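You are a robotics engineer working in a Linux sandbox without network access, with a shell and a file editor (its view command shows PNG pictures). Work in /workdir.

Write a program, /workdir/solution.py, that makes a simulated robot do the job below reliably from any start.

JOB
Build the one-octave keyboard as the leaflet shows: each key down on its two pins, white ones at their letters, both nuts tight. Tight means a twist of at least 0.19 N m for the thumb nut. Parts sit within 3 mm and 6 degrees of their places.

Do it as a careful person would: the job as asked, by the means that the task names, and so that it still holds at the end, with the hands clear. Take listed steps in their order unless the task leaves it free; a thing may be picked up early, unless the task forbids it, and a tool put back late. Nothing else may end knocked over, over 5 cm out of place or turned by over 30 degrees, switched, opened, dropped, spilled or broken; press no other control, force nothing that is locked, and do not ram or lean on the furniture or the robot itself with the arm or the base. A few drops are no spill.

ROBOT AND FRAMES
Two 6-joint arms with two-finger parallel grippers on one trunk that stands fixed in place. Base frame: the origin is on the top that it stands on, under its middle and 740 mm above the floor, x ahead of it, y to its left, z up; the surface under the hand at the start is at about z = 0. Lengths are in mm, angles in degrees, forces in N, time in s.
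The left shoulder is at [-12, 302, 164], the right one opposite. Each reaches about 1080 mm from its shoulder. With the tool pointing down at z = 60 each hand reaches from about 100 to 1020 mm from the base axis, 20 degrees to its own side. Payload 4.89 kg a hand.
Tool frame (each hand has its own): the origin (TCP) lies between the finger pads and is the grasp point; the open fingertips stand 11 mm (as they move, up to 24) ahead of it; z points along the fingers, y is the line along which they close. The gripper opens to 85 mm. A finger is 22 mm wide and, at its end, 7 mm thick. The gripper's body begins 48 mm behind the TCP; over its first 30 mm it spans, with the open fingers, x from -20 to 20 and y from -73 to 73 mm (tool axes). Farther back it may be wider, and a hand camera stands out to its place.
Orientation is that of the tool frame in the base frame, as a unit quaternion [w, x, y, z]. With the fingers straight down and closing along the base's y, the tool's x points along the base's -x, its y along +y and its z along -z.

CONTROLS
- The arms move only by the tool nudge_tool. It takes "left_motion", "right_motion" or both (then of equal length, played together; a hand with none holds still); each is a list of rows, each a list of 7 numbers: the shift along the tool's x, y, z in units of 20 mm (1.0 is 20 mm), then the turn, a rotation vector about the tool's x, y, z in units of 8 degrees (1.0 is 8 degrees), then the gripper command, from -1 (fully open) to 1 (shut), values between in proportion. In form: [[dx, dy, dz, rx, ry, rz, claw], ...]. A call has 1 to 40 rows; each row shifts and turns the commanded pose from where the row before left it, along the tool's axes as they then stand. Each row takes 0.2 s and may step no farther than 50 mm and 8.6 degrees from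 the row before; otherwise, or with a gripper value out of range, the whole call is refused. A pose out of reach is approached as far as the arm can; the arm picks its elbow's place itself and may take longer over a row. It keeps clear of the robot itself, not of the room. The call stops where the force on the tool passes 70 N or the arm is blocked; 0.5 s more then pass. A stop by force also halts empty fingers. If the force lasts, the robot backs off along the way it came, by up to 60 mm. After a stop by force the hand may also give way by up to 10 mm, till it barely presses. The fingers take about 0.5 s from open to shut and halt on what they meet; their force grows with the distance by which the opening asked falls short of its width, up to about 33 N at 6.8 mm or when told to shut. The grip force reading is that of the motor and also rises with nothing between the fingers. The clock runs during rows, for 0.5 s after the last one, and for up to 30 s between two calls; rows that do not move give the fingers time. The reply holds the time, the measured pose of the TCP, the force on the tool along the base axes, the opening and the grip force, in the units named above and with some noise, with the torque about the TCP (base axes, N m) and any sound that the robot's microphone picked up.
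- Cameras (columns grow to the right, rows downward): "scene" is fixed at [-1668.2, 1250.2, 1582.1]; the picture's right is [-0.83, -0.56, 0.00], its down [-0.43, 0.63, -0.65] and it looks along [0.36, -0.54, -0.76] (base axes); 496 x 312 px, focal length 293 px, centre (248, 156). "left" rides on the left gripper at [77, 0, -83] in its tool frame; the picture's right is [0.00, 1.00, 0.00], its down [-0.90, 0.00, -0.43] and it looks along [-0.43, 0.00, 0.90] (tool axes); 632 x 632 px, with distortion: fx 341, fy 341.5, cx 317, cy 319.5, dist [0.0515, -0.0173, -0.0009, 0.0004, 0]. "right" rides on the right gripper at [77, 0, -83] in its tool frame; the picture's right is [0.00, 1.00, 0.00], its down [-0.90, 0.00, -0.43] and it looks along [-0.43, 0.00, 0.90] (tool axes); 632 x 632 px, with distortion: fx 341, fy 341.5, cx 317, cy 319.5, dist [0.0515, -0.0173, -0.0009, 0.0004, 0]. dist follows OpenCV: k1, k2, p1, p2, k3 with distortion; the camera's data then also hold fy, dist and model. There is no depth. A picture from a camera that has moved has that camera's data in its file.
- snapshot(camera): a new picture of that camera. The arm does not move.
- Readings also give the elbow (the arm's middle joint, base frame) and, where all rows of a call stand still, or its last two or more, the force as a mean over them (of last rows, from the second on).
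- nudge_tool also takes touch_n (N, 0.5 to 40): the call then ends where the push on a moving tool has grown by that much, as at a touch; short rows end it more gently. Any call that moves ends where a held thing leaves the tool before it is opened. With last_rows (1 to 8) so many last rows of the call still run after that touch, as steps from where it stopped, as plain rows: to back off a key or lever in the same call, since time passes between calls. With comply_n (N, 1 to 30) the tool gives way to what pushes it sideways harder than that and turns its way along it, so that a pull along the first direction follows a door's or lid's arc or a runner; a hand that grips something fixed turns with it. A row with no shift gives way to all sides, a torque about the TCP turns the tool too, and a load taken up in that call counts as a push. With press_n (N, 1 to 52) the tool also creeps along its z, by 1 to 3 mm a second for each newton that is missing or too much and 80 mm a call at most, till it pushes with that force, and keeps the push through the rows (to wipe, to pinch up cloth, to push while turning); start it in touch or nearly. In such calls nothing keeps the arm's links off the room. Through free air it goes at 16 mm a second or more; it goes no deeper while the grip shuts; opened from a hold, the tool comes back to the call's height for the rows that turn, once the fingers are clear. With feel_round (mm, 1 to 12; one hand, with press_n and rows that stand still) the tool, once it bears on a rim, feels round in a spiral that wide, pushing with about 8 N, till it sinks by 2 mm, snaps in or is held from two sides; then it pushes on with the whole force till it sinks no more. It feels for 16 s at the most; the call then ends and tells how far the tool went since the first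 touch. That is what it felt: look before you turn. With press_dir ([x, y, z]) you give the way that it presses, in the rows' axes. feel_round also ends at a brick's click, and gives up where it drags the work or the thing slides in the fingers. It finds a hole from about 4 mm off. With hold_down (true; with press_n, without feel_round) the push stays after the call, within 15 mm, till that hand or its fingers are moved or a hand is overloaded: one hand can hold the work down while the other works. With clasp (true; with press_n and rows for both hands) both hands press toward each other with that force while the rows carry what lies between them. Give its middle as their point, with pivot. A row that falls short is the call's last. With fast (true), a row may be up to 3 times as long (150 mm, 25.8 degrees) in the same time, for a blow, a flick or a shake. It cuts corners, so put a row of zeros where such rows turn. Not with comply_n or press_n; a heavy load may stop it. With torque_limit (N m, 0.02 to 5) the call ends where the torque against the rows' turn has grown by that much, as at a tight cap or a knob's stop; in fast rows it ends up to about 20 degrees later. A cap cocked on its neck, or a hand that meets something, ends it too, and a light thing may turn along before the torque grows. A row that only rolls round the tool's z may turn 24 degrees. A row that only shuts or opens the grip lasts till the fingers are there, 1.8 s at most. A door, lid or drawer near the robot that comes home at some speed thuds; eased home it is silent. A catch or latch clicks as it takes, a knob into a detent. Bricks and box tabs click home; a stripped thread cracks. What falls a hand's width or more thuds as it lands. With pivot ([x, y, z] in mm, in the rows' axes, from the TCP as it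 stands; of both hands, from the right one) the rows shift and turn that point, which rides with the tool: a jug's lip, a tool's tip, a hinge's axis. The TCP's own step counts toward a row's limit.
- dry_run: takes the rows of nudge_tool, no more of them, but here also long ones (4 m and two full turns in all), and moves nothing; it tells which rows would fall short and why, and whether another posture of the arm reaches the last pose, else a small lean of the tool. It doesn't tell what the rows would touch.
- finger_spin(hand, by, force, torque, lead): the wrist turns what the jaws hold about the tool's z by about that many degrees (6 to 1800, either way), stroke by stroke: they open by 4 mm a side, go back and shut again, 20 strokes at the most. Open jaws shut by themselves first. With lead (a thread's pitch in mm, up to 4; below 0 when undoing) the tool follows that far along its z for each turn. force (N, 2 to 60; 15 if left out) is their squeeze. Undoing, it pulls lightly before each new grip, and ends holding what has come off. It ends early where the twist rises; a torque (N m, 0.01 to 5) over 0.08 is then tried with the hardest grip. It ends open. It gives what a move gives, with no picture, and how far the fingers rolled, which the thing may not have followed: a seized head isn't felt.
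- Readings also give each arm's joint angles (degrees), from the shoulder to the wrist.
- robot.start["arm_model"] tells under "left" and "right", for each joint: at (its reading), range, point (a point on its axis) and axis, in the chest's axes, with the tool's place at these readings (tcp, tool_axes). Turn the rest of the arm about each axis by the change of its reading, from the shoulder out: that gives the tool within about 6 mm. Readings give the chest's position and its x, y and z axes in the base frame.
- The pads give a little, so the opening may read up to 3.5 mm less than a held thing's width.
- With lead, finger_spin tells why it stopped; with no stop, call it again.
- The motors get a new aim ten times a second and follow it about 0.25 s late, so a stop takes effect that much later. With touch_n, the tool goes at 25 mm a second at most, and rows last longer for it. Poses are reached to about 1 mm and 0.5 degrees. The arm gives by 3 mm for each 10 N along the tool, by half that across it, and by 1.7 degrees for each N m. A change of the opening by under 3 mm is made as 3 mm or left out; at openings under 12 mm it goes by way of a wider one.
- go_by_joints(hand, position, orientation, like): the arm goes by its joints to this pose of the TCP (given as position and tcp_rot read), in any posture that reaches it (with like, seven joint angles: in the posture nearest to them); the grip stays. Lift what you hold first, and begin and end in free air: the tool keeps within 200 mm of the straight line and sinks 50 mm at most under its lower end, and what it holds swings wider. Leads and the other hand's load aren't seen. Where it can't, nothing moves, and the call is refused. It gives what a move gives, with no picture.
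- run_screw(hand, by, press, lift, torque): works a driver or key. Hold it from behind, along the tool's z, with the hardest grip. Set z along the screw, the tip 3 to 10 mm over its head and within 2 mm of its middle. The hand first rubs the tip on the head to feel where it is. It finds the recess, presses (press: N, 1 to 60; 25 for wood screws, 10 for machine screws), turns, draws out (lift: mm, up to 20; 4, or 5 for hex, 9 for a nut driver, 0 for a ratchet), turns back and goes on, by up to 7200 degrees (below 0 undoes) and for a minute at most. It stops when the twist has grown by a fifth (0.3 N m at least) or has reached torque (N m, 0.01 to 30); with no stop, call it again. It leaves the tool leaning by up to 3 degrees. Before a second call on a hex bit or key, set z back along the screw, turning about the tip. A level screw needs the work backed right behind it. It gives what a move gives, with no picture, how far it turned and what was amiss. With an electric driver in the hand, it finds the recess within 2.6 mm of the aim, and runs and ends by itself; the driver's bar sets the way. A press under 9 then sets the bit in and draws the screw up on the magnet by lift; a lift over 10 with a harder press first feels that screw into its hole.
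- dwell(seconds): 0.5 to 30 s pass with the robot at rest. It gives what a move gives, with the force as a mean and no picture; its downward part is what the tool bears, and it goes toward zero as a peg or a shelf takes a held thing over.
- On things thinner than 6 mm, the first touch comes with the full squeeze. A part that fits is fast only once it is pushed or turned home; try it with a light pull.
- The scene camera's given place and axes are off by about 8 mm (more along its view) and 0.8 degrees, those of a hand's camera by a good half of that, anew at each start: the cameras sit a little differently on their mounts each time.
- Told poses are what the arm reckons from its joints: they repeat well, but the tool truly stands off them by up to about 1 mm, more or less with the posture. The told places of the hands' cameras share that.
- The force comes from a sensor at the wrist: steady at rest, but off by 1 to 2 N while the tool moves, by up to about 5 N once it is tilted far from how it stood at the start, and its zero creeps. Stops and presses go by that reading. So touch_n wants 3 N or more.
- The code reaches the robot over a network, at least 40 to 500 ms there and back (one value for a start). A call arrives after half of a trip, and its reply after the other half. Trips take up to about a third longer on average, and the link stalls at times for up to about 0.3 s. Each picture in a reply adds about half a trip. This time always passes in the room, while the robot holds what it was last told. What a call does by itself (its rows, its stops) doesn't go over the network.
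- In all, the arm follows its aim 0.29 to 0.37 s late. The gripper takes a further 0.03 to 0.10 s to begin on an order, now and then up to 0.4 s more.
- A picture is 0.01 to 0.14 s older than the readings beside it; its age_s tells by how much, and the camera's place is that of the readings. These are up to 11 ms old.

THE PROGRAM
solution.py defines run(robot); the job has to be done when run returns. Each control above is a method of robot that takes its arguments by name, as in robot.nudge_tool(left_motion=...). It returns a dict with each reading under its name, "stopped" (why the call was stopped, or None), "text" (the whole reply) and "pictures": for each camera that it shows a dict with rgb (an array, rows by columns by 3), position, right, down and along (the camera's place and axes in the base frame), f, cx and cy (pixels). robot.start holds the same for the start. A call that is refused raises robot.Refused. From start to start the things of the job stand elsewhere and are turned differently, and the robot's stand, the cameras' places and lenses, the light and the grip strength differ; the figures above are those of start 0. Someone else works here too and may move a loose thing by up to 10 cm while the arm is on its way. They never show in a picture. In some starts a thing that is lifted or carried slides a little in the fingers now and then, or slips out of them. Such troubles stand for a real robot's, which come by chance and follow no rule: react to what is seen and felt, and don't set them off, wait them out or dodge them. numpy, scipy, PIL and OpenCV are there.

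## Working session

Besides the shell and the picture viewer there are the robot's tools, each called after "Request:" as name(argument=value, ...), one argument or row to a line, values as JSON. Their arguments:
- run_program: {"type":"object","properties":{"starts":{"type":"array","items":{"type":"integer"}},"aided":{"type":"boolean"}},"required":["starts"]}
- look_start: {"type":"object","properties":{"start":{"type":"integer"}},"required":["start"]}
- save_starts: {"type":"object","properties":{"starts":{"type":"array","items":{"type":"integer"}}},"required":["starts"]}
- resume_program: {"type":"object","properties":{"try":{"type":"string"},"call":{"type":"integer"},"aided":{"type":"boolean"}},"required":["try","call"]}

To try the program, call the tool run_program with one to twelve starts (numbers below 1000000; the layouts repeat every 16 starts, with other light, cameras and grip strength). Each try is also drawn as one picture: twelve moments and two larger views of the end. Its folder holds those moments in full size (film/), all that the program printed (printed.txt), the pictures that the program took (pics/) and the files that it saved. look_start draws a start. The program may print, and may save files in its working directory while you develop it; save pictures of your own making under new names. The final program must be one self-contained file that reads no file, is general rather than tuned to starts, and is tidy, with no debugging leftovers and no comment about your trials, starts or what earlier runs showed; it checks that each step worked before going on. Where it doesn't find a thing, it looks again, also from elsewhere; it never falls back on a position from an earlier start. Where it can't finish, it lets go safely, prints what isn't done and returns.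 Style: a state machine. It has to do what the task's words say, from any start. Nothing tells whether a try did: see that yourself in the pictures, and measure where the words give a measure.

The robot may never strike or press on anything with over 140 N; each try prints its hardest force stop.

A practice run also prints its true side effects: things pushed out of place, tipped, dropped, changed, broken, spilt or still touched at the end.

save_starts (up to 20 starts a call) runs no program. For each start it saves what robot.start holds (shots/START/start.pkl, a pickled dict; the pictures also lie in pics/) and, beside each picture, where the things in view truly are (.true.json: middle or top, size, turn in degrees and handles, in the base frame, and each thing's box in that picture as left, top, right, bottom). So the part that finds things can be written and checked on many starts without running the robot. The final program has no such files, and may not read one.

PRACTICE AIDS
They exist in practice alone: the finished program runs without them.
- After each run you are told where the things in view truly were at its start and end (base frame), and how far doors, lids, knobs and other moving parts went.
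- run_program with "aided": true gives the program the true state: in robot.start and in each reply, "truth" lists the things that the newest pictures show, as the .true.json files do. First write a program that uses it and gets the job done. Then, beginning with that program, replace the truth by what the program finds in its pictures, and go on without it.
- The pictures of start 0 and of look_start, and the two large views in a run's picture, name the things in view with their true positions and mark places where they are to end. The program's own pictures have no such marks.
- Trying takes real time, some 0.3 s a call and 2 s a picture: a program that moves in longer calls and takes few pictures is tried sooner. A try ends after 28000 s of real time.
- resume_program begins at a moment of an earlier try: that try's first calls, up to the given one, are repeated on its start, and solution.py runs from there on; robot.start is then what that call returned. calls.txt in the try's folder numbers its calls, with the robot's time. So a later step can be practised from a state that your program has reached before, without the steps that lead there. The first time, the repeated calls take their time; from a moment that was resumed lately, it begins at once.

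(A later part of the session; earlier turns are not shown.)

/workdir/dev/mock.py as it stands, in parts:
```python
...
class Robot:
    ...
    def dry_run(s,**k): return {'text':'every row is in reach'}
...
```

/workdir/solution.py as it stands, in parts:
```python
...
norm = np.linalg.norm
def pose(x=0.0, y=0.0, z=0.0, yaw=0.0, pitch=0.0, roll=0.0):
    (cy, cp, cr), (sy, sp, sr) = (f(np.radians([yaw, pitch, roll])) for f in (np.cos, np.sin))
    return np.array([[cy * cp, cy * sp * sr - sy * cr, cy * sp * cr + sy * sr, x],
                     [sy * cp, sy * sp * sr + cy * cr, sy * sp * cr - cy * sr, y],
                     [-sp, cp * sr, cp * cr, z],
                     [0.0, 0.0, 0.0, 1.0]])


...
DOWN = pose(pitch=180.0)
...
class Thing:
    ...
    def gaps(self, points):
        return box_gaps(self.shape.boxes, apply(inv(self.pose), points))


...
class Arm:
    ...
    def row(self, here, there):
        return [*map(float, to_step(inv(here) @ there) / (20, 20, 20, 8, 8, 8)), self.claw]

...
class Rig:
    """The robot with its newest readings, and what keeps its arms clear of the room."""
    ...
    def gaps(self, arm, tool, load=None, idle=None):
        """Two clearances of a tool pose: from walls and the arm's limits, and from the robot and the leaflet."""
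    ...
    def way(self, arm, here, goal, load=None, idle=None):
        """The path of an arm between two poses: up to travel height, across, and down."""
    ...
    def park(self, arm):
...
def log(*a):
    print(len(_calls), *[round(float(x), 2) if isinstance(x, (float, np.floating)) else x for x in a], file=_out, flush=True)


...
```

```bash
cd /workdir; cat src/c_vision.py
```

```text
# ---------------------------------------------------------------- vision

# How freely a fit may shift and turn a thing.
ON_TABLE = (30, 30, 0.01, 0.01, 0.01, 10)
NUDGED = (2, 2, 1, 0.3, 0.3, 0.5)
IN_HAND = (2, 1.5, 0.01, 0.01, 0.01, 0.3)
SLIDING = (2, 1.5, 2, 0.01, 2, 0.3)
SEATED = (1.5, 1.5, 8, 1, 4, 1)
FREE = (10, 10, 10, 10, 5, 5)


def sample(image, pixels):
    flat = np.asarray(pixels, np.float32).reshape(-1, pixels.shape[-2], 2)
    values = cv2.remap(image, flat, None, cv2.INTER_LINEAR, borderMode=cv2.BORDER_REPLICATE)
    return values.reshape(pixels.shape[:-1] + image.shape[2:])


class View:
    """A hand camera's picture, freed of distortion. The mount corrects the camera's told place."""

    def __init__(self, picture, tool, opening, mount):
        self.lens = np.array([[picture["f"], 0, picture["cx"]],
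                              [0, picture.get("fy", picture["f"]), picture["cy"]], [0, 0, 1.0]])
        raw = np.asarray(picture["rgb"], np.float32)
        size = raw.shape[1::-1]
        maps = cv2.initUndistortRectifyMap(self.lens, np.array(picture.get("dist", [0] * 5), float), None,
                                           self.lens, size, cv2.CV_32FC1)
        self.rgb = cv2.GaussianBlur(cv2.remap(raw, *maps, cv2.INTER_CUBIC), (0, 0), 0.6).clip(0, 255)
        self.log = np.log(self.rgb + 10)
        self.told = pose(*picture["position"])
        self.told[:3, :3] = Rotation.from_matrix(np.c_[picture["right"], picture["down"], picture["along"]]).as_matrix()
        self.tool, self.mount = tool, mount
        covered = cv2.remap(np.zeros(raw.shape[:2], np.uint8), *maps, cv2.INTER_NEAREST, borderValue=1)
        slices = finger_slices(round(opening))
        for side, pair in itertools.product((1, -1), zip(slices, slices[1:])):
            pixels = self.project(apply(tool, np.vstack(pair) * (1, side, 1)))
            cv2.fillConvexPoly(covered, cv2.convexHull(pixels.round().astype(np.int32)), 1)
        self.free = 1.0 - cv2.dilate(covered, np.ones((7, 7))).astype(np.float32)
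        self.free[[0, -1]] = self.free[:, [0, -1]] = 0

    @property
    def camera(self):
        return self.told @ self.mount

    def project(self, points):
        local = apply(inv(self.camera), points)
        return local[..., :2] / np.maximum(local[..., 2:], 1.0) * self.lens.diagonal()[:2] + self.lens[:2, 2]

    def on_level(self, pixels, z):
        """The points at height z that these pixels show."""
        camera = self.camera
        rays = np.c_[pixels, np.ones(len(pixels))] @ (camera[:3, :3] @ inv(self.lens)).T
        return camera[:3, 3] + rays * ((z - camera[2, 3]) / np.minimum(rays[:, 2], -0.05))[:, None]

    def shows(self, points, things=()):
        """Which points are in the picture, with neither the fingers nor these things before them."""
        seen = sample(self.free, self.project(points)) > 0.99
        for thing in things:
            to_thing = inv(thing.pose)
            eye = apply(to_thing, self.camera[:3, 3])
            rays = apply(to_thing, points) - eye + 1e-9
            cuts = (thing.shape.boxes.reshape(-1, 3, 2) - eye[:, None]) / rays[:, None, :, None]
            enter, leave = cuts.min(3).max(2), cuts.max(3).min(2)
            seen &= ~((enter < leave) & (enter < 1 - 2.0 / norm(rays, axis=1, keepdims=True))).any(1)
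        return seen


class Match:
    """Where a picture has edges within reach (pixels) of those of a thing."""

    def __init__(self, view, thing, others, reach):
        shape, self.view = thing.shape, view
        eye = apply(inv(thing.pose), view.camera[:3, 3])
        top, foot = (((p - eye) * shape.outward).sum(1) / ((eye - p) * shape.face).sum(1) for p in (shape.points, shape.feet))
        points = np.where((foot > top)[:, None], shape.feet, shape.points)
        facing = ((eye - points) * shape.face).sum(1) > 0.25 * norm(eye - points, axis=1)
        seen = facing & view.shows(apply(thing.pose, points + 0.8 * shape.outward), [thing, *others])
        self.points, self.edge, self.crosswise = points[seen], shape.edge[seen], shape.crosswise[seen]
        self.share = seen.sum() / max(facing.sum(), 1)
        if not seen.any():
            self.found, self.offset = np.zeros(0, bool), np.zeros(0)
            return
        tangent, tone = np.cross(shape.face, shape.outward)[seen], shape.tone[seen]
        if thing.aloft:
            tone = tone * (tone != PALE).any(1, keepdims=True)
        pixels = view.project(apply(thing.pose, self.points))
        along = view.project(apply(thing.pose, self.points + 0.1 * tangent)) - pixels
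        along /= norm(along, axis=1, keepdims=True)
        self.normal = np.c_[-along[:, 1], along[:, 0]]
        steps = np.arange(-reach - 2, reach + 2.01, 0.5)
        across = pixels[:, None] + self.normal[:, None] * steps[:, None]
        colours = sum(sample(view.rgb, across + k * along[:, None]) for k in (-0.8, 0, 0.8)) / 3
        inner, outer, steps = colours[:, :-4], colours[:, 4:], steps[2:-2]
        change = np.log((inner + 10) / (outer + 10))
        signed = (change * tone[:, None]).sum(2)
        right_way = np.where(tone.any(1)[:, None], signed, norm(change, axis=2) / 2) > 0.04
        strength = norm(inner - outer, axis=2) * right_way * (sample(view.free, across[:, 2:-2]) > 0.5)
        best = np.argmax(strength * np.exp(-0.7 * (steps / reach) ** 2), axis=1)
        peak = strength[np.arange(len(best)), best]
        weight = (strength - 0.6 * peak[:, None]).clip(0) * (abs(steps - steps[best, None]) <= 1.5)
        self.offset = (weight * steps).sum(1) / np.maximum(weight.sum(1), 1e-6)
        self.pixels = pixels + self.normal * self.offset[:, None]
        self.found = peak > 6

    def equations(self, place):
        """The misfits in pixels, and how they change with a step of the thing and of the mount."""
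        view, points, normal = self.view, self.points[self.found], self.normal[self.found]
        relative = inv(view.camera) @ place
        local = apply(relative, points)
        misfit = ((view.project(apply(place, points)) - self.pixels[self.found]) * normal).sum(1)
        slope = normal * view.lens.diagonal()[:2] / local[:, 2:]
        slope = np.c_[slope, -(slope * local[:, :2]).sum(1) / local[:, 2]]
        turned = slope @ relative[:3, :3]
        return misfit, np.c_[turned, np.radians(np.cross(points, turned)), -slope, -np.radians(np.cross(local, slope))]


def fit(views, thing, others=(), freedom=ON_TABLE, reaches=(6, 4, 2.5, 2), calibrate=False):
    """Moves a thing onto its edges in the views; with calibrate, their camera's mount as well."""
    start, mount = thing.pose, views[0].mount
    prior = np.r_[freedom, (8, 8, 10, 1, 1, 1) if calibrate else np.full(6, 1e-4)] ** -2.0
    for reach in reaches:
        matches = [m for m in (Match(view, thing, others, reach) for view in views) if m.found.any()]
        for _ in range(4 if matches else 0):
            misfit, slopes = (np.concatenate(part) for part in zip(*(m.equations(thing.pose) for m in matches)))
            weighted = slopes.T / (1 + (misfit / max(0.5, reach / 3)) ** 2) ** 2
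            moved = np.r_[to_step(inv(start) @ thing.pose), to_step(mount) * calibrate]
            step = -np.linalg.solve(weighted @ slopes + np.diag(prior), weighted @ misfit + prior * moved)
            thing.pose = thing.pose @ from_step(step[:6])
            if calibrate:
                mount[:] = mount @ from_step(step[6:])
    return support(views, thing, others)


def support(views, thing, others=()):
    """How well a thing's edges, along and across it, show where it is thought to be (0 to 1); their share in view."""
    matches = [Match(view, thing, others, 2.5) for view in views]
    crosswise = np.concatenate([m.crosswise for m in matches])
    hit = np.concatenate([m.found & (abs(m.offset) < 1.3) for m in matches])
    if len(hit) < 6:
        return 0.0, 0.0
    across, along = ((hit[some].sum() + hit.mean()) / (some.sum() + 1) for some in (crosswise, ~crosswise))
    return np.sqrt(across * along), max(m.share for m in matches)


def table_edge(view, side, known, things):
    """How far the table's wood is seen to go on to one side, from a distance that is known."""
    distances = np.arange(known - 40, known + 500, 2.0)
    points = np.array([[(view.camera[0, 3] + x, side * y, 0) for x in range(-60, 161, 10)] for y in distances])
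    seen = view.shows(points.reshape(-1, 3), things).reshape(points.shape[:2])
    count = np.argmin(np.r_[seen.sum(1) >= 6, False])
    if count < 30:
        return known
    warmth = sample(view.log, view.project(points[:count])) @ (1, 0, -1)
    warmth = median_filter([np.median(row[shown]) for row, shown in zip(warmth, seen)], 21, mode="nearest")
    warmth = np.maximum.accumulate(warmth[::-1])[::-1]
    steps = np.flatnonzero(warmth[:-8] - warmth[8:] > 0.2)
    return max(known, distances[steps[0]] + 14 if len(steps) else distances[count - 1] - 20)


def dark_spots(view, radius, count):
    """Pixels of round dark spots of about this radius (mm), the plainest first."""
    sigma = max(1.0, 0.75 * radius * view.lens[0, 0] / (view.camera[2, 3] - 15))
    smooth = cv2.GaussianBlur(view.log, (0, 0), sigma)
    xx, yy, xy = (cv2.Sobel(smooth, cv2.CV_32F, *order) / 4 for order in ((2, 0), (0, 2), (1, 1)))
    depth = ((xx + yy) / 2 - np.hypot((xx - yy) / 2, xy)).max(2) * sigma ** 2 * view.free
    rows, columns = np.nonzero((depth > 0.025) & (depth == cv2.dilate(depth, np.ones((7, 7)))))
    return np.c_[columns, rows][np.argsort(-depth[rows, columns])[:count]].astype(float)


def guesses(view, kind, pixels, least):
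    """Poses of a kind of thing that put one of its dark spots at a pixel and match the picture, best first."""
    shape = SHAPES[kind]
    keep = np.flatnonzero(shape.tone.any(1) & (shape.tone != DARK).any(1))
    keep = keep[::1 + len(keep) // 70]
    probes = np.vstack([shape.points[keep] + s * 3 * shape.outward[keep] for s in (-1, 1)])
    yaws = np.arange(0, 360, 1.5)
    result = []
    for spot in shape.spots:
        turned = np.array([apply(pose(yaw=yaw), probes - spot) for yaw in yaws])
        for point in view.on_level(pixels, spot[2]):
            where = view.project(turned + point)
            colour, free = sample(view.log, where), sample(view.free, where)
            change = ((colour[:, :len(keep)] - colour[:, len(keep):]) * shape.tone[keep]).sum(2)
            seen = free[:, :len(keep)] * free[:, len(keep):]
            score = ((change / 0.15).clip(-1, 1) * seen).sum(1) / np.maximum(seen.sum(1), 0.6 * len(keep))
            for turn in (0, 180):
                best = np.argmax(score * (abs(wrap(yaws - yaws[score.argmax()] - turn)) < 5))
                if score[best] > least:
                    result.append((score[best], pose(*point, yaws[best]) @ pose(*-spot)))
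    return [place for _, place in sorted(result, key=lambda pair: -pair[0])]


def colours(view, place, rows):
    """The logarithms of the colours at these points of a thing; not numbers where they are hidden."""
    points = apply(place, rows[:, 0])
    seen = view.shows(points)
    return sample(view.log, view.project(points))[seen] if seen.mean() > 0.25 else np.full((1, 3), np.nan)


def looks_like_nut(view, place):
    top, around = (colours(view, place, ring(0, 0, 13, radius, ANY)) for radius in (8, 19))
    return top[:, 0].std() < 0.12 and norm(np.median(top, 0) - np.median(around, 0)) > 0.1


def kind_of_key(view, place):
    """The note of the key whose tail has this pose, "sharp", "key" if that can't be seen, None if it is no key."""
    tail, neck, cap = (np.median(colours(view, place, line((x0, 0), (x1, 0), z, ANY)), 0)
                       for x0, x1, z in ((5, 120, 16), (-60, -15, 18), (-60, -15, 27)))
    if cap[0] < tail[0] - 1.0 and neck[0] < tail[0] - 1.0:
        return "sharp"
    if min(neck @ (1, 0, -1), cap @ (1, 0, -1)) > tail @ (1, 0, -1) - 0.05 and cap[0] > tail[0] - 0.5:
        return None
    if not view.shows(apply(place, [(x, y, 18) for x in (-126, -95) for y in (-12, 12)])).all():
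        return "key"
    costs = {}
    for note in NOTES:
        disc, ivory = (np.exp(colours(view, place, ring(x, HEAD_Y[note] - TAIL_Y[note], 18, radius, ANY)))
                       for x, radius in ((DISC_X, 6), (DISC_X + 20, 5)))
        hue, saturation, _ = cv2.cvtColor(np.float32([[disc.mean(0) / np.median(ivory, 0)]]), cv2.COLOR_RGB2HSV)[0, 0]
        match = Match(view, Thing(SHAPES[note], place), (), 2.5)
        head = (match.found & (abs(match.offset) < 1.5))[match.edge < 2]
        if len(head) > 5 and np.log(np.median(ivory, 0)) @ (1, 0, -1) < tail @ (1, 0, -1) - 0.05 and saturation > 0.08:
            costs[note] = abs(wrap(hue - DISC_HUE[note])) / 25 + 2.5 * (1 - head.mean())
    if costs and min(costs.values()) < 2.0:
        return min(costs, key=costs.get)
    return "sharp" if support([view], Thing(SHAPES["sharp"], place))[0] > 0.75 and cap[0] < tail[0] else "key"


def find_frame(view):
    """The key frame as one picture shows it, and how well."""
    best, best_quality = None, 0.0
    for place in guesses(view, "frame", dark_spots(view, 5, 25), 0.4)[:14]:
        frame = Thing(SHAPES["frame"], place)
        quality, share = fit([view], frame, freedom=(30, 30, 8, 1, 1, 10), reaches=(10, 6, 4, 2.5, 2))
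        if share > 0.55 and quality > best_quality:
            best, best_quality = Thing(frame.shape, pose(*frame.pose[:2, 3], 0, yaw_of(frame.pose))), quality
    return best, best_quality


def overlap(a, b):
    """Whether two things claim the same place."""
    return any((two.gaps(apply(one.pose, (one.shape.boxes[:, ::2] + one.shape.boxes[:, 1::2]) / 2)) < 1).any()
               for one, two in ((a, b), (b, a)))


def find_parts(view, others):
    """The parts that lie upright on the table."""
    pixels = dark_spots(view, 2.8, 60)
    found = []
    for kind in ("key", "felt rail", "stop rail", "nut"):
        if kind == "nut":
            places = [pose(*point[:2]) for point in view.on_level(pixels, 13)]
            places = [place for place in places if looks_like_nut(view, place)]
        else:
            places = guesses(view, kind, pixels, 0.55)
        for place in places[:24]:
            part = Thing(SHAPES[kind], place)
            if fit([view], part, others, reaches=(4, 2.5))[0] < 0.6:
                continue
            if kind == "key":
                part.shape = SHAPES.get(kind_of_key(view, part.pose))
            if part.shape is None or (kind == "nut" and not looks_like_nut(view, part.pose)):
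                continue
            quality, share = fit([view], part, others, reaches=(2.5, 2))
            if quality > (0.9 if kind == "nut" else 0.7) and share > 0.45 and part.middle[0] < LEAFLET_X + 80:
                found.append((quality + 0.2 * share - 0.2 * (part.kind == "key"), part))
    parts = []
    for _, part in sorted(found, key=lambda pair: -pair[0]):
        if not any(overlap(part, other) for other in [*parts, *others]):
            parts.append(part)
    return parts


def merged(view, known, others):
    """The parts on the table after a new picture. A known one stays unless the picture speaks against it."""
    parts = find_parts(view, others)
    for old in known:
        rivals = [new for new in parts if overlap(new, old)]
        quality, share = fit([view], Thing(old.shape, old.pose), others, reaches=(4, 2.5))
        bars = [support([view], new, others)[0] - 0.1 + 0.4 * ((old.kind == "key") - (new.kind == "key")) for new in rivals]
        if quality > max([0.45, *bars]) or (share < 0.6 and not rivals):
            parts = [new for new in parts if new not in rivals] + [old]
    return parts


def lies_flat(views, part, others):
    """Whether the views agree that a part lies upright on the table."""
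    free = Thing(part.shape, part.pose)
    quality, _ = fit(views, free, others, FREE)
    return quality > 0.7 and abs(free.middle[2] - part.middle[2]) < 2.5 and free.pose[2, 2] > 0.995


def quick_scores(views, shape, places):
    """How well a shape's edges across it and along it show in the views, for many poses at once."""
    keep = np.concatenate([some[::1 + len(some) // 70] for some in map(np.flatnonzero, (shape.crosswise, ~shape.crosswise))])
    points, outward, face, tone = (np.float32(rows[keep]) for rows in (shape.points, shape.outward, shape.face, shape.tone))
    sorts, scores = np.float32([shape.crosswise[keep], ~shape.crosswise[keep]]).T, []
    for batch in np.array_split(np.float32(places), 1 + len(places) // 1000):
        turns = batch[:, :3, :3].transpose(0, 2, 1)
        inner, outer = ((points + side * 2.2 * outward) @ turns + batch[:, None, :3, 3] for side in (-1, 1))
        total = count = 0
        for view in views:
            rays = np.float32(view.camera[:3, 3]) - inner
            facing = np.einsum("ijk,ijk->ij", rays, face @ turns) > 0.25 * norm(rays[:, :1], axis=2)
            pixels = view.project(inner), view.project(outer)
            change = sample(view.log, pixels[0]) - sample(view.log, pixels[1])
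            change = np.where(tone.any(1), np.einsum("ijk,jk->ij", change, tone), abs(change) @ np.float32([0.3] * 3) - 0.05)
            seen = facing * sample(view.free, pixels[0]) * sample(view.free, pixels[1])
            total, count = total + ((change / 0.15).clip(-0.3, 1) * seen) @ sorts, count + (0.7 * seen + 0.3 * facing) @ sorts
        scores.append(total / (count + 1))
    return np.concatenate(scores)


def distinct(places, scores, count):
    """The best poses, leaving out those close to a better one."""
    chosen = []
    for place in places[np.argsort(-scores.sum(1))[:100 * count]]:
        if len(chosen) < count and all(apart(place, other) > 7 or norm(place[:3, :3] - other[:3, :3]) > 0.5 for other in chosen):
            chosen.append(place)
    return chosen


def find_near(views, thing, others, xs, ys, yaws):
    """Moves a thing to where it shows best, among these shifts and turns. Returns how well it does."""
    places = thing.pose @ np.array([pose(x, y, 0, yaw) for x in xs for y in ys for yaw in yaws])
    found = [Thing(thing.shape, place) for place in [thing.pose, *distinct(places, quick_scores(views, thing.shape, places), 5)]]
    qualities = [fit(views, candidate, others, reaches=(8, 5, 3, 2))[0] for candidate in found]
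    thing.pose = found[np.argmax(qualities)].pose
    return max(qualities)


def long_edges(views, others):
    """Long straight edges that the views agree on and that belong to no known thing: poses with x along them."""
    heights, shares = np.arange(2.0, 112, 2), np.linspace(0.05, 0.95, 10)[:, None]
    first, second = np.nonzero(abs(heights - heights[:, None]) < 70)
    found = []
    for view in views:
        grey = (view.log @ np.float32([0, 25, 25]) - 100).clip(0, 255).astype(np.uint8)
        segments = cv2.createLineSegmentDetector().detect(grey)[0].reshape(-1, 2, 2)
        segments = segments[(sample(view.free, segments[:, :1] * (1 - shares) + segments[:, 1:] * shares) > 0.5).mean(1) > 0.75]
        for segment in sorted(segments, key=lambda ends: -norm(ends[1] - ends[0]))[:60]:
            starts, stops = np.array([view.on_level(segment, z) for z in heights]).transpose(1, 0, 2)
            points = np.float32(starts[first, None] * (1 - shares) + stops[second, None] * shares)
            way = points[:, -1] - points[:, 0]
            length = norm(way, axis=1)
            if length[0] < 40 or points[0, :, 0].min() > LEAFLET_X + 20:
                continue
            across = 1.6 * np.float32([-way[0, 1], way[0, 0], 0]) / length[0]
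            flanks = [np.concatenate([sample(v.log, v.project(points + side * across)) for side in (-1, 1)], 2)
                      for v in views]
            flanks = np.array(flanks).reshape(len(views), *points.shape[:2], 2, 3)
            contrast = (flanks[..., 0, :] - flanks[..., 1, :]).mean(3)
            seen = np.array([sample(v.free, v.project(points)) for v in views])
            strength = ((abs(contrast) / 0.25).clip(0, 1) * seen).sum(2) / (seen.sum(2) + 1)
            unlike = (abs(flanks - flanks[views.index(view)]).mean(4).min(3).clip(0, 0.5) * seen).sum(2) / (seen.sum(2) + 1)
            score = (strength - unlike).mean(0) * (abs(way[:, 2]) < 0.5 * length)
            for _ in range(3):
                best = score.argmax()
                gaps = np.min([points[best, :, 2], *(thing.gaps(points[best]) for thing in others)], 0)
                if np.median(gaps) > 2:
                    x, y, z = way[best] / length[best]
                    found.append((score[best] + min(length[best], 150) / 1000,
                                  pose(*points[best].mean(0), *np.degrees([np.arctan2(y, x), -np.arcsin(z)]))))
                score *= abs(first - first[best]) + abs(second - second[best]) > 5
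    lines = []
    for _, place in sorted(found, key=lambda pair: -pair[0]):
        if all(norm(apply(inv(other) @ place, [(-30, 0, 0), (30, 0, 0)])[:, 1:], axis=1).max() > 3 for other in lines):
            lines.append(place)
    return lines


def bar_guesses(views, shape, others):
    """The likeliest poses of a key or rail that lies anyhow."""
    x0, x1, y0, y1, z0, z1 = shape.boxes[0]
    turns = np.array([pose(0, 0, 0, yaw, 0, roll) @ pose(-(x0 + x1) / 2, -y, -z)
                      for roll in range(0, 360, 12) for yaw in (0, 180) for y in (y0, y1) for z in (z0, z1)])
    places = (np.array([np.eye(4), *long_edges(views, others)[:70]])[:, None] @ turns).reshape(-1, 4, 4)
    middles = places[:, :3] @ (*(shape.boxes[0, ::2] + shape.boxes[0, 1::2]) / 2, 1)
    places = places[np.min([middles[:, 2], *(thing.gaps(middles) for thing in others)], 0) > 3]
    places = places[np.argsort(-quick_scores(views, shape, places)[:, 1])[:300]]
    places = (places[:, None] @ np.array([pose(x) for x in np.arange(-110, 111, 3.0)])).reshape(-1, 4, 4)
    return distinct(places, quick_scores(views, shape, places), 24)


def nut_guesses(views):
    """Poses of a level nut whose hole is a dark spot in the first view, at the height that the other views show."""
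    shape, heights, places = SHAPES["nut"], np.arange(6.0, 96, 2), []
    for pixel in dark_spots(views[0], 2.8, 60):
        column = np.array([pose(*views[0].on_level([pixel], z)[0] - (0, 0, 13)) for z in heights])
        places += [place for place in distinct(column, quick_scores(views, shape, column), 2) if looks_like_nut(views[0], place)]
    return places


def sunk(part, others):
    """How deep a part would be in the table or in other things."""
    hull = apply(part.pose, np.vstack([part.shape.hull, part.shape.hull * (1, 0, 0) + (0, 0, 8)]))
    return -min(hull[:, 2].min(), *(thing.gaps(hull).min() for thing in others))


def as_it_lies(kind, place):
    """The part with this pose, in the shape that has its upper face on top."""
    turns = (0, 90, 180, 270) if kind != "nut" else (0,)
    roll = max(turns, key=lambda roll: (place @ pose(roll=-roll))[2, 2])
    part = Thing(rolled(kind, roll), place @ inv(rolled(kind, roll).turn))
    if kind == "stop rail" and roll == 180:     # it is the same either way up
        part.shape = SHAPES[kind]
    if part.shape.roll == 0 and part.pose[2, 2] > 0.995 and abs(part.middle[2] - part.shape.middle[2]) < 2.5:
        part.pose = pose(*part.middle[:2], 0, yaw_of(part.pose)) @ pose(*-part.shape.middle[:2])
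    return part


def find_stray(views, kind, others, hints):
    """A part that lies anyhow among the known things, or None."""
    shape = SHAPES[kind] if kind == "nut" else all_round(kind)
    best, best_score = None, 0.75 if kind == "nut" else 0.55
    for place in [*hints, *(nut_guesses(views) if kind == "nut" else bar_guesses(views, shape, others))]:
        part = Thing(shape, place)
        quality, share = fit(views, part, others, FREE)
        score = quality - 0.05 * max(0, sunk(part, others) - (6 if kind == "nut" else 2.5)) - 0.3 * (1 - share)
        if score > best_score:
            best, best_score = part, score
    return best and as_it_lies(kind, best.pose)


def find_in_hand(view, held, others=()):
    """Moves a held part to where it is seen between the fingers. Returns how well it shows there."""
    pad = view.tool @ pose(z=14)
    slides = [pose(pitch=pitch) for pitch in (0, -5, 5, -11, 11)] + [pose(x) for x in (-8, 8)]
    slid = [Thing(held.shape, pad @ slide @ inv(pad) @ held.pose, True) for slide in slides]
    quality, _ = fit([view], held, others, IN_HAND, (10, 5, 3))
    for part in slid:
        better, _ = fit([view], part, others, SLIDING, (10, 7, 5, 3, 2.5))
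        if better > quality + 0.09:
            held.pose, quality = part.pose, better
    return quality
```

```bash
cd /workdir; cat dev/t27.py; cat dev/build.sh; cat dev/mock.py; cat dev/mklay.py; grep -a "dry" runs/017_start111/log.txt | head -5; grep -a -n "=====" runs/017_start108/log.txt | tail -5
```

```text
exec(open('/workdir/dev/ds.py').read())
rows=[]
def parts(rig,arm,T):
    p=arm.posture(T)
    if p is None: return None
    balls=p[0]; pts=apply(T,hand_points(30)); o=rig.other(arm); ob=o.posture(o.tool)[0]
    g=lambda A,B:(norm(A[:,None,:3]-B[:,:3],axis=2)-B[:,3]-(A[:,3:] if A.shape[1]>3 else 0)).min()
    return np.array([g(pts,balls[:13]),g(balls[-7:],balls[:11]),g(pts,ob),g(balls,ob),g(pts,rig.MAST),g(balls,rig.MAST)])
seen=set()
for name in ['017_start108','017_start111','017_start102','017_start110','016_start11']:
    r=Run(name)
    for i,c in enumerate(r.calls):
        if c[0]!='dry_run': continue
        class R: start={**r.start,**r.readings(i+1)}
        rig=Rig(R); h=list(c[1])[0].split('_')[0]; arm=[a for a in rig.arms if a.name==h][0]; T=arm.tool; P=[]
        for row in c[1][h+'_motion']: T=T@from_step(np.array(row[:6])*(20,20,20,8,8,8)); P.append(T)
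        m=re.search(r'short: row ([\d, ]+) \(row \d+: (.*?); short by (\S+) mm',c[2]['text'])
        bad=[int(x)-1 for x in m[1].split(',')] if m else []
        for j,T in enumerate(P):
            key=(h,tuple(to_step(T@DOWN).round(-1)))
            if key in seen or (bad and j>bad[0]): continue
            seen.add(key); g=parts(rig,arm,T)
            if g is not None: rows.append((bool(bad) and j==bad[0],m[2][19:] if bad and j==bad[0] else '',m and m[3],h,to_step(T@DOWN),g))
pickle.dump(rows,open('/tmp/rows.pkl','wb'))
ok=np.array([r[5] for r in rows if not r[0]]); print('hand-own wrist-own hand-other links-other hand-mast links-mast'); print(len(ok),np.sort(ok,axis=0)[[0,1,2,4,8,16]].round())
for r in rows:
    if r[0]: print(r[1],r[2],r[3],r[4].round(),r[5].round())
cd /workdir; cat src/[a-e]_*.py dev/hook.py $1 > solution.py; python3 -m pyflakes solution.py 2>/dev/null | head
"""Kinematic mock: tests the state machine and the planner, with vision replaced by the truth."""
import sys,pickle,glob,json,time,os
os.chdir('/tmp')
exec(''.join(open(f).read() for f in sorted(glob.glob('/workdir/src/[a-e]_*.py'))+['/workdir/dev/hook.py']))
VERBOSE=len(sys.argv)>3
LOG=[]
def log(*a):
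    LOG.append(' '.join(str(round(float(x),1)) if isinstance(x,(float,np.floating)) else str(x) for x in a))
    if VERBOSE and not LOG[-1].startswith(('  ','frame','check','width','in hand','down','pre-')): print(LOG[-1][:170])
save_state=lambda j:None; save_seek=lambda *a:None
LAY=pickle.load(open('/workdir/dev/layouts.pkl','rb'))
class V:
    def __init__(s,t): s.tool=t
class Robot:
    class Refused(Exception): pass
    def __init__(s,n):
        s.start=pickle.load(open(f'/workdir/shots/{n}/start.pkl','rb')); s.r={k:v for k,v in s.start.items() if k!='pictures'}; s.job=None; s.rows=0; s.worst=[1e9,1e9]
    def nudge_tool(s,left_motion=None,right_motion=None,**o):
        h='left' if left_motion else 'right'; rows=left_motion or right_motion; arm=[a for a in s.job.rig.arms if a.name==h][0]; T=arm.tool
        assert 1<=len(rows)<=40
        for r in rows:
            assert norm(r[:3])*20<=50 and norm(r[3:6])*8<=8.6, r
            T=T@from_step(np.array(r[:6])*(20,20,20,8,8,8)); s.rows+=1
            g=s.job.rig.gaps(arm,T,arm.load,s.job.rig.other(arm).tool); s.worst=np.minimum(s.worst,g)
            if g[1]<-5 and VERBOSE: print('    TIGHT',h,T[:3,3].round(),round(yaw_of(T)),np.round(g))
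        q=Rotation.from_matrix(T[:3,:3]).as_quat(); w=(1-rows[-1][6])*42.5
        f=sys._getframe(4)
        if f.f_code.co_name=='grasp': w=f.f_locals['shape'].width
        elif arm.load: w=arm.load.shape.width
        s.r={**s.r,h+'_position':list(T[:3,3]),h+'_tcp_rot':[q[3],*q[:3]],h+'_gripper_width':w,'stopped':None,'time':s.rows*.2,'text':''}
        return s.r
    def dry_run(s,**k): return {'text':'every row is in reach'}
    def finger_spin(s,**k): return {**s.r,'stopped':'the twist at the wrist rose to the torque asked for'}
Arm.look=lambda s:V(s.tool)
fit=lambda *a,**k:(1.,1.); support=lambda *a,**k:(1.,1.); find_in_hand=lambda *a:1.; find_near=lambda *a:1.; merged=lambda v,k,o:k+FIRST(); find_parts=lambda *a:[]
def trial(n,seed):
    global find_frame,FIRST,table_edge,find_stray,dev_drop
    rng=np.random.default_rng(seed); L=LAY[n]; robot=Robot(n); job=Job(robot); robot.job=job; LOG.clear()
    find_frame=lambda v:(Thing(SHAPES['frame'],L['frame']),1.); first=[Thing(SHAPES[k],p) for k,p in L['parts']]
    def FIRST():
        r=first[:]; first.clear(); return r
    table_edge=lambda v,side,known,t:max(known,-L['frame'][1,3]+(550 if n==12 else 540) if side<0 else 640)
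    def dev_drop(job):
        if seed and rng.random()<.25 and job.seat.kind!='nut':
            job.origin=job.part.pose; job.rig.readings[job.arm.name+'_gripper_width']=0; raise Trouble('dropped')
    def find_stray(views,kind,others,hints):
        if hasattr(job,'dragged'): p=job.dragged; del job.dragged; return p
        if hasattr(job,'laid'): p=job.laid; del job.laid; return p
        sh=rolled(kind,int(rng.choice([0,90,180,270])))
        for _ in range(200):
            if rng.random()<.3: p=job.frame.pose@pose(rng.normal(0,20),rng.normal(0,50),rng.uniform(40,65),rng.normal(0,20),rng.normal(0,8),rng.normal(0,10))
            else: p=job.origin@pose(rng.normal(0,15),rng.normal(0,20),-sh.low[2],rng.normal(0,8))
            t=Thing(sh,p)
            if room_round(t,others)>0 and abs(t.middle[1])<job.rig.edge[-1]-30: return t
    pa=Job.press_at
    def press_at(s,arm,tool,shifts,force):
        pa(s,arm,tool,shifts,force); s.dragged=Thing(s.part.shape,pose(*(tool[:3,:2]@np.sum(shifts,0)))@s.part.pose)
    job.press_at=press_at.__get__(job)
    pd=Job.put_down
    def put_down(s):
        r=pd(s)
        if s.lost: s.laid=s.lost[-1]
        return r
    job.put_down=put_down.__get__(job)
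    t=time.process_time(); job.run()
    c=lambda w:sum(l.startswith(w) for l in LOG)
    print(' start',n,seed,'rows',robot.rows,'gaps',robot.worst.round(),'cpu',round(time.process_time()-t),'drops',c('DROPPED'),'meet',c('meeting'),'drag',c('drag'),[l[8:] for l in LOG if l.startswith('TROUBLE') and 'dropped' not in l],flush=True)
if __name__=='__main__':
    for n in eval(sys.argv[1]):
        for seed in eval(sys.argv[2]): trial(n,seed)
import json,glob,pickle
exec(''.join(open(f).read() for f in sorted(glob.glob('/workdir/src/[ab]_*.py'))))
def load(n):
    out={}
    for f in glob.glob(f'/workdir/shots/{n}/**/*.true.json',recursive=True):
        d=json.load(open(f)); d=d if isinstance(d,list) else [v for v in d.values() if isinstance(v,list)][0]
        for t in d: out[t['name'],tuple(t['centre'])]=t.get('yaw',0)
    return out
NUTS={0:[(190,85),(202,216)],1:[(39,-159),(109,-159)],2:[(89,-240),(61,-89)],3:[(50,-128),(145,84)],9:[(125,-310),(107,-191)]}
LAY={}
for n in range(16):
    parts=[]
    for (name,c),yaw in load(n).items():
        k=name[5].upper() if name.startswith('note') else {'sharp key':'sharp','key frame':'frame','thumb nut':'nut'}.get(name,name)
        if k not in SHAPES or k=='nut': continue
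        p=pose(c[0],c[1],0,yaw+90*(not k.endswith('rail')))@pose(*-SHAPES[k].middle[:2])
        if k=='frame': F=p
        else: parts.append((k,p))
    parts+={6:[('sharp',pose(330,172))],10:[('felt rail',pose(300,215))],12:[('felt rail',pose(300,120))]}.get(n,[])
    parts+=[('nut',pose(*q)) for q in NUTS.get(n,[(69,61),(102,-204)])]
    LAY[n]=dict(frame=F,parts=parts); print(n,len(parts),end='; ')
pickle.dump(LAY,open('/workdir/dev/layouts.pkl','wb'))
282 dry 28 right hand would fall short: row 8, 9, 10, 11, 12, 13 (row 8: the arm would meet the other arm; short by 38.0 mm and 3.0 degrees; another posture of the arm reaches the last pose)
283 dry 31 right hand would fall short: row 8, 9, 10, 11, 12, 13, 14 (row 8: the arm would meet the other arm; short by 38.0 mm and 3.0 degrees; another posture of the arm reaches the last pose)
284 dry 30 right hand would fall short: row 11, 12, 13, 14, 15 (row 11: the arm would meet the other arm; short by 11.0 mm and 0.0 degrees; another posture of the arm reaches the last pose)
285 dry 34 right hand would fall short: row 11, 12, 13, 14, 15, 16, 17 (row 11: the arm would meet the other arm; short by 11.0 mm and 0.0 degrees; another posture of the arm reaches the last pose)
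286 dry 29 right hand would fall short: row 10, 11, 12 (row 10: the arm would meet the robot's body; short by 36.0 mm and 6.0 degrees; another posture of the arm reaches the last pose)
612:777 ===== the right nut 1366.3
614:779 ===== the right nut 1368.4
646:811 ===== the right nut 1377.4
650:818 ===== the right nut 1423.3
652:820 ===== the right nut 1425.5
```

```bash
cd /workdir; awk '/left nut/{f=1} f' runs/017_start108/log.txt | cut -c1-260 | head -40; echo; awk '/stop rail/&&/=====/{f=1} f' runs/017_start111/log.txt | cut -c1-260 | head -30
```

```text
328 ===== the left nut 473.6
329 dry 31 right hand would fall short: row 16, 17 (row 16: the arm would meet the robot's body; short by 95.0 mm and 0.0 degrees; another posture of the arm reaches the last pose)
330 dry 27 right hand would fall short: row 16, 17 (row 16: the arm would meet the robot's body; short by 95.0 mm and 0.0 degrees; another posture of the arm reaches the last pose)
331 dry 38 right hand would fall short: row 16, 17 (row 16: the arm would meet the robot's body; short by 95.0 mm and 0.0 degrees; another posture of the arm reaches the last pose)
332 dry 39 right hand would fall short: row 20, 21, 22 (row 20: the arm would meet the robot's body; short by 28.0 mm and 4.0 degrees; another posture of the arm reaches the last pose)
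333 dry 32 right hand would fall short: row 20, 21, 22 (row 20: the arm would meet the robot's body; short by 28.0 mm and 4.0 degrees; another posture of the arm reaches the last pose)
334 dry 24 right hand would fall short: row 10, 11 (row 10: the arm would meet the robot's body; short by 28.0 mm and 4.0 degrees; another posture of the arm reaches the last pose)
335 dry 31 right hand would fall short: row 13, 14, 15, 16, 17 (row 13: the arm would meet the robot's body; short by 19.0 mm and 5.0 degrees; another posture of the arm reaches the last pose)
336 dry 27 right hand would fall short: row 13, 14, 15, 16, 17 (row 13: the arm would meet the robot's body; short by 19.0 mm and 5.0 degrees; another posture of the arm reaches the last pose)
337 dry 38 right hand would fall short: row 13, 14, 15, 16, 17 (row 13: the arm would meet the robot's body; short by 19.0 mm and 5.0 degrees; another posture of the arm reaches the last pose)
338 dry 24 right hand would fall short: row 12, 13, 14 (row 12: the arm would meet the robot's body; short by 36.0 mm and 4.0 degrees; another posture of the arm reaches the last pose)
339 dry 24 right hand would fall short: row 12, 13, 14 (row 12: the arm would meet the robot's body; short by 36.0 mm and 4.0 degrees; another posture of the arm reaches the last pose)
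340 dry 32 right hand would fall short: row 12, 13, 14 (row 12: the arm would meet the robot's body; short by 36.0 mm and 4.0 degrees; another posture of the arm reaches the last pose)
342 dry 28 left hand would fall short: row 11, 12, 13, 14, 15 (row 11: the arm would meet the other arm; short by 132.0 mm and 16.0 degrees; another posture of the arm reaches the last pose)
343 dry 38 left hand would fall short: row 16, 17, 18, 19, 20, 21, 22 (row 16: the arm would meet the other arm; short by 88.0 mm and 11.0 degrees; another posture of the arm reaches the last pose)
344 dry 33 left hand would fall short: row 16, 17, 18, 19, 20, 21, 22 (row 16: the arm would meet the other arm; short by 88.0 mm and 11.0 degrees; another posture of the arm reaches the last pose)
345 dry 38 left hand would fall short: row 18, 19, 20, 21, 22, 23, 24, 25, 26, 27, 28, 29, 30, 31, 32, 33, 34 (row 18: the arm would meet the other arm; short by 40.0 mm and 2.0 degrees; another posture of the arm reaches the last pose)
346 dry 17 right hand would fall short: row 15, 16 (row 15: the arm would meet the robot's body; short by 25.0 mm and 4.0 degrees; another posture of the arm reaches the last pose)
347 dry 22 right hand would fall short: row 20, 21 (row 20: the arm would meet the robot's body; short by 30.0 mm and 4.0 degrees; another posture of the arm reaches the last pose)
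348 dry 17 right hand would fall short: row 14, 15, 16 (row 14: the arm would meet the robot's body; short by 19.0 mm and 3.0 degrees; another posture of the arm reaches the last pose)
349 dry 17 right hand would fall short: row 15, 16 (row 15: the arm would meet the robot's body; short by 25.0 mm and 4.0 degrees; another posture of the arm reaches the last pose)
350 dry 22 right hand would fall short: row 20, 21 (row 20: the arm would meet the robot's body; short by 30.0 mm and 4.0 degrees; another posture of the arm reaches the last pose)
351 dry 15 right hand would fall short: row 12, 13, 14 (row 12: the arm would meet the robot's body; short by 6.0 mm and 1.0 degrees; no clear posture reaches the last pose from here; it does with the tool turned by [-14.0, -3.0, 4.0] degrees about the base ax
352 dry 17 right hand would fall short: row 14, 15, 16 (row 14: the arm would meet the robot's body; short by 19.0 mm and 3.0 degrees; another posture of the arm reaches the last pose)
353 dry 15 right hand would fall short: row 12, 13, 14 (row 12: the arm would meet the robot's body; short by 6.0 mm and 1.0 degrees; no clear posture reaches the last pose from here; it does with the tool turned by [-14.0, -3.0, 4.0] degrees about the base ax
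354 dry 35 left hand would fall short: row 30, 31, 32, 33, 34 (row 30: the arm would meet the other arm; short by 43.0 mm and 5.0 degrees; no clear posture reaches the last pose from here)
355 dry 23 left hand would fall short: row 18, 19, 20, 21, 22 (row 18: the arm would meet the other arm; short by 40.0 mm and 2.0 degrees; no clear posture reaches the last pose from here)
356 dry 29 left hand would fall short: row 24, 25, 26, 27, 28 (row 24: the arm would meet the other arm; short by 27.0 mm and 0.0 degrees; no clear posture reaches the last pose from here)
357 dry 37 left hand would fall short: row 32, 33, 34, 35, 36 (row 32: the arm would meet the other arm; short by 43.0 mm and 6.0 degrees; no clear posture reaches the last pose from here)
358 dry 26 left hand would fall short: row 21, 22, 23, 24, 25 (row 21: the arm would meet the other arm; short by 43.0 mm and 2.0 degrees; no clear posture reaches the last pose from here)
359 dry 35 left hand would fall short: row 30, 31, 32, 33, 34 (row 30: the arm would meet the other arm; short by 43.0 mm and 6.0 degrees; no clear posture reaches the last pose from here)
360 dry 26 left hand would fall short: row 21, 22, 23, 24, 25 (row 21: the arm would meet the other arm; short by 25.0 mm and 4.0 degrees; no clear posture reaches the last pose from here)
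361 dry 28 left hand would fall short: row 23, 24, 25, 26, 27 (row 23: the arm would meet the other arm; short by 35.0 mm and 5.0 degrees; no clear posture reaches the last pose from here)
361 drag left [  74.87 -297.19   39.24] [ 0. -1.  0.]
362 TROUBLE the left arm fell short
362 ===== the left nut 522.7
369 seek nut 74.87 -294.19
369 found None
370 TROUBLE the right arm fell short
370 ===== the left nut 536.0

277 ===== the stop rail 446.8
279 scan 200 -150 [728, 580] nut(151,26) nut(171,-34)
281 scan 200 100 [728, 580] stop rail(73,218) nut(151,26) nut(171,-34)
281 ===== the stop rail 454.0
282 dry 28 right hand would fall short: row 8, 9, 10, 11, 12, 13 (row 8: the arm would meet the other arm; short by 38.0 mm and 3.0 degrees; another posture of the arm reaches the last pose)
283 dry 31 right hand would fall short: row 8, 9, 10, 11, 12, 13, 14 (row 8: the arm would meet the other arm; short by 38.0 mm and 3.0 degrees; another posture of the arm reaches the last pose)
284 dry 30 right hand would fall short: row 11, 12, 13, 14, 15 (row 11: the arm would meet the other arm; short by 11.0 mm and 0.0 degrees; another posture of the arm reaches the last pose)
285 dry 34 right hand would fall short: row 11, 12, 13, 14, 15, 16, 17 (row 11: the arm would meet the other arm; short by 11.0 mm and 0.0 degrees; another posture of the arm reaches the last pose)
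286 dry 29 right hand would fall short: row 10, 11, 12 (row 10: the arm would meet the robot's body; short by 36.0 mm and 6.0 degrees; another posture of the arm reaches the last pose)
287 dry 30 right hand would fall short: row 10, 11, 12, 13, 14 (row 10: the arm would meet the robot's body; short by 17.0 mm and 2.0 degrees; another posture of the arm reaches the last pose)
288 dry 40 right hand would fall short: row 17, 18, 19, 20, 21 (row 17: the arm would meet the other arm; short by 83.0 mm and 0.0 degrees; another posture of the arm reaches the last pose)
289 dry 30 right hand would fall short: row 17, 18, 19, 20 (row 17: the arm would meet the other arm; short by 83.0 mm and 0.0 degrees; another posture of the arm reaches the last pose)
290 dry 35 right hand would fall short: row 10, 11, 12, 13, 15, 16, 17, 18, 19, 20, 21, 22, 23, 24, 25, 26, 27, 28, 29, 30, 31 (row 10: the arm would meet the robot's body; short by 36.0 mm and 6.0 degrees; another posture of the arm reaches the last pose)
291 dry 32 right hand would fall short: row 10, 11, 12, 13, 14, 15, 16, 17 (row 10: the arm would meet the robot's body; short by 17.0 mm and 2.0 degrees; another posture of the arm reaches the last pose)
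292 dry 27 right hand would fall short: row 7, 8, 9, 10, 11, 12 (row 7: the arm would meet the other arm; short by 38.0 mm and 3.0 degrees; another posture of the arm reaches the last pose)
293 dry 31 right hand would fall short: row 13, 14, 15, 16, 17, 18 (row 13: the arm would meet the other arm; short by 17.0 mm and 0.0 degrees; another posture of the arm reaches the last pose)
294 dry 32 right hand would fall short: row 7, 8, 9, 10, 11, 12, 13 (row 7: the arm would meet the other arm; short by 38.0 mm and 3.0 degrees; another posture of the arm reaches the last pose)
295 dry 39 right hand would fall short: row 13, 14, 15, 16, 17, 18 (row 13: the arm would meet the other arm; short by 17.0 mm and 0.0 degrees; another posture of the arm reaches the last pose)
296 dry 28 right hand would fall short: row 8, 9, 10, 11, 12, 13, 14 (row 8: the arm would meet the other arm; short by 38.0 mm and 3.0 degrees; another posture of the arm reaches the last pose)
297 dry 41 right hand would fall short: row 18, 19, 20, 21, 22 (row 18: the arm would meet the other arm; short by 84.0 mm and 0.0 degrees; another posture of the arm reaches the last pose)
298 dry 12 right hand would fall short: row 8, 9, 10, 11 (row 8: the arm would meet the other arm; short by 37.0 mm and 3.0 degrees; another posture of the arm reaches the last pose)
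299 dry 12 right hand would fall short: row 8, 9, 10, 11 (row 8: the arm would meet the other arm; short by 37.0 mm and 3.0 degrees; another posture of the arm reaches the last pose)
300 dry 8 right hand would fall short: row 5, 6, 7 (row 5: the arm would meet the other arm; short by 6.0 mm and 1.0 degrees; another posture of the arm reaches the last pose)
301 dry 9 right hand would fall short: row 4, 5, 6, 7, 8 (row 4: the arm would meet the other arm; short by 10.0 mm and 2.0 degrees; no clear posture reaches the last pose from here; it does with the tool turned by [-11.0, -10.0, -3.0] degrees about the base a
302 dry 15 right hand would fall short: row 13, 14 (row 13: the arm would meet the other arm; short by 46.0 mm and 0.0 degrees; no clear posture reaches the last pose from here; it does with the tool turned by [-11.0, -10.0, -3.0] degrees about the base axes)
303 dry 8 right hand would fall short: row 5, 6, 7 (row 5: the arm would meet the other arm; short by 6.0 mm and 1.0 degrees; another posture of the arm reaches the last pose)
304 dry 9 right hand would fall short: row 4, 5, 6, 7, 8 (row 4: the arm would meet the other arm; short by 10.0 mm and 2.0 degrees; no clear posture reaches the last pose from here; it does with the tool turned by [-11.0, -10.0, -3.0] degrees about the base a
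305 dry 12 right hand would fall short: row 10, 11 (row 10: the arm would meet the robot's body; short by 37.0 mm and 6.0 degrees; no clear posture reaches the last pose from here; it does with the tool turned by [-11.0, -10.0, -3.0] degrees about the base axe
306 dry 15 right hand would fall short: row 13, 14 (row 13: the arm would meet the other arm; short by 46.0 mm and 0.0 degrees; no clear posture reaches the last pose from here; it does with the tool turned by [-11.0, -10.0, -3.0] degrees about the base axes)
307 dry 15 right hand would fall short: row 11, 12, 13, 14 (row 11: the arm would meet the other arm; short by 16.0 mm and 0.0 degrees; no clear posture reaches the last pose from here; it does with the tool turned by [-11.0, -10.0, -3.0] degrees about the bas
```

```bash
cd /workdir; cp -r src src_v5; cat > dev/x_dry.py <<'EOF'

def _run(robot):
    rig = Rig(robot); rig.edge = {1: 2000, -1: 2000}
    for arm in rig.arms: arm.opening = 34
    for arm in rig.arms: rig.park(arm)
    rng = np.random.default_rng(1); out = []
    while len(out) < 700:
        arm = rig.arms[rng.integers(2)]
        t = np.array([rng.uniform(-60, 200), rng.uniform(-420, 420), rng.choice([27, 27, 27, 27, 130, 230, 320])])
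        R = pose(yaw=rng.uniform(-180, 180), pitch=rng.choice([0, 0, 0, 0, 12, -12, 24, -24, 36, -36, 48, -48])) @ DOWN
        s = np.array([rng.uniform(150, 400), np.clip(t[1] + rng.uniform(-250, 250), -400, 400), t[2]])
        T, S = pose(*t) @ R, pose(*s) @ R
        h, g = rig.gaps(arm, S)
        if h < 10 or g < 45 or not 120 < norm(s - t) < 380: continue
        if rig.gaps(arm, T)[1] > 45: continue
        try: path = [p for p in rig.way(arm, arm.aim, S) if p is not None]
        except Trouble: continue
        path = path[:-1][::-1][::1 + len(path) // 9][::-1] + [S]
        n = 40 - len(path); line = [pose(*(s + (t - s) * i / n)) @ R for i in range(1, n + 1)]
        poses = [arm.aim] + path + line
        try: r = robot.dry_run(**{arm.name + "_motion": [arm.row(*p) for p in zip(poses, poses[1:])]})
        except robot.Refused as e: log(e); continue
        out.append((arm.name, len(path), poses[1:], r["text"]))
    _pickle.dump(out, open("dry.pkl", "wb"))
EOF
sh dev/build.sh dev/x_dry.py; tail -25 solution.py | head -5
```

```text
        _pickle.dump(({k: v for k, v in robot.start.items() if k != "pictures"}, _calls), open("calls.pkl", "wb"))

def _run(robot):
    rig = Rig(robot); rig.edge = {1: 2000, -1: 2000}
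    for arm in rig.arms: arm.opening = 34
```

Request:
run_program(
  starts=[0],
)

```text
start 0: the program ran to its end; ended at 84 s after 702 calls; force stops 0; side effects: none; picture: runs/018_start0/film.png
truly, at the start (base frame, mm): key frame middle [307.0, -79.0, 39.0], turned -89.0 degrees; note c key middle [313.0, -291.0, 9.0], turned -89.0 degrees; sharp key middle [337.0, 87.0, 15.0], turned -90.0 degrees; note d key middle [297.0, -500.0, 9.0], turned -93.0 degrees; sharp key middle [348.0, 116.0, 15.0], turned -90.0 degrees; note e key middle [376.0, -375.0, 9.0], turned -90.0 degrees; note f key middle [308.0, -235.0, 9.0], turned -87.0 degrees; sharp key middle [332.0, 155.0, 15.0], turned -90.0 degrees; note g key middle [272.0, -550.0, 9.0], turned -89.0 degrees; sharp key middle [342.0, 190.0, 15.0], turned -92.0 degrees; note a key middle [296.0, -334.0, 9.0], turned 90.0 degrees; sharp key middle [358.0, 239.0, 15.0], turned -89.0 degrees; note b key middle [383.0, -437.0, 9.0], turned -85.0 degrees; felt rail middle [383.0, 297.0, 7.0], turned -179.0 degrees; stop rail middle [301.0, 371.0, 7.0], turned -174.0 degrees; keyboard leaflet middle [628.0, -71.0, 133.0], turned -90.0 degrees
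truly, at the end (base frame, mm): key frame middle [307.0, -79.0, 39.0], turned -89.0 degrees; note c key middle [313.0, -291.0, 9.0], turned -89.0 degrees; sharp key middle [337.0, 87.0, 15.0], turned -90.0 degrees; note d key middle [297.0, -500.0, 9.0], turned -93.0 degrees; sharp key middle [348.0, 116.0, 15.0], turned -90.0 degrees; note e key middle [376.0, -375.0, 9.0], turned -90.0 degrees; note f key middle [308.0, -235.0, 9.0], turned -87.0 degrees; sharp key middle [332.0, 155.0, 15.0], turned -90.0 degrees; note g key middle [272.0, -550.0, 9.0], turned -89.0 degrees; sharp key middle [342.0, 190.0, 15.0], turned -92.0 degrees; note a key middle [296.0, -334.0, 9.0], turned 90.0 degrees; sharp key middle [358.0, 239.0, 15.0], turned -89.0 degrees; note b key middle [383.0, -437.0, 9.0], turned -85.0 degrees; felt rail middle [383.0, 297.0, 7.0], turned -179.0 degrees; stop rail middle [301.0, 371.0, 7.0], turned -174.0 degrees
```

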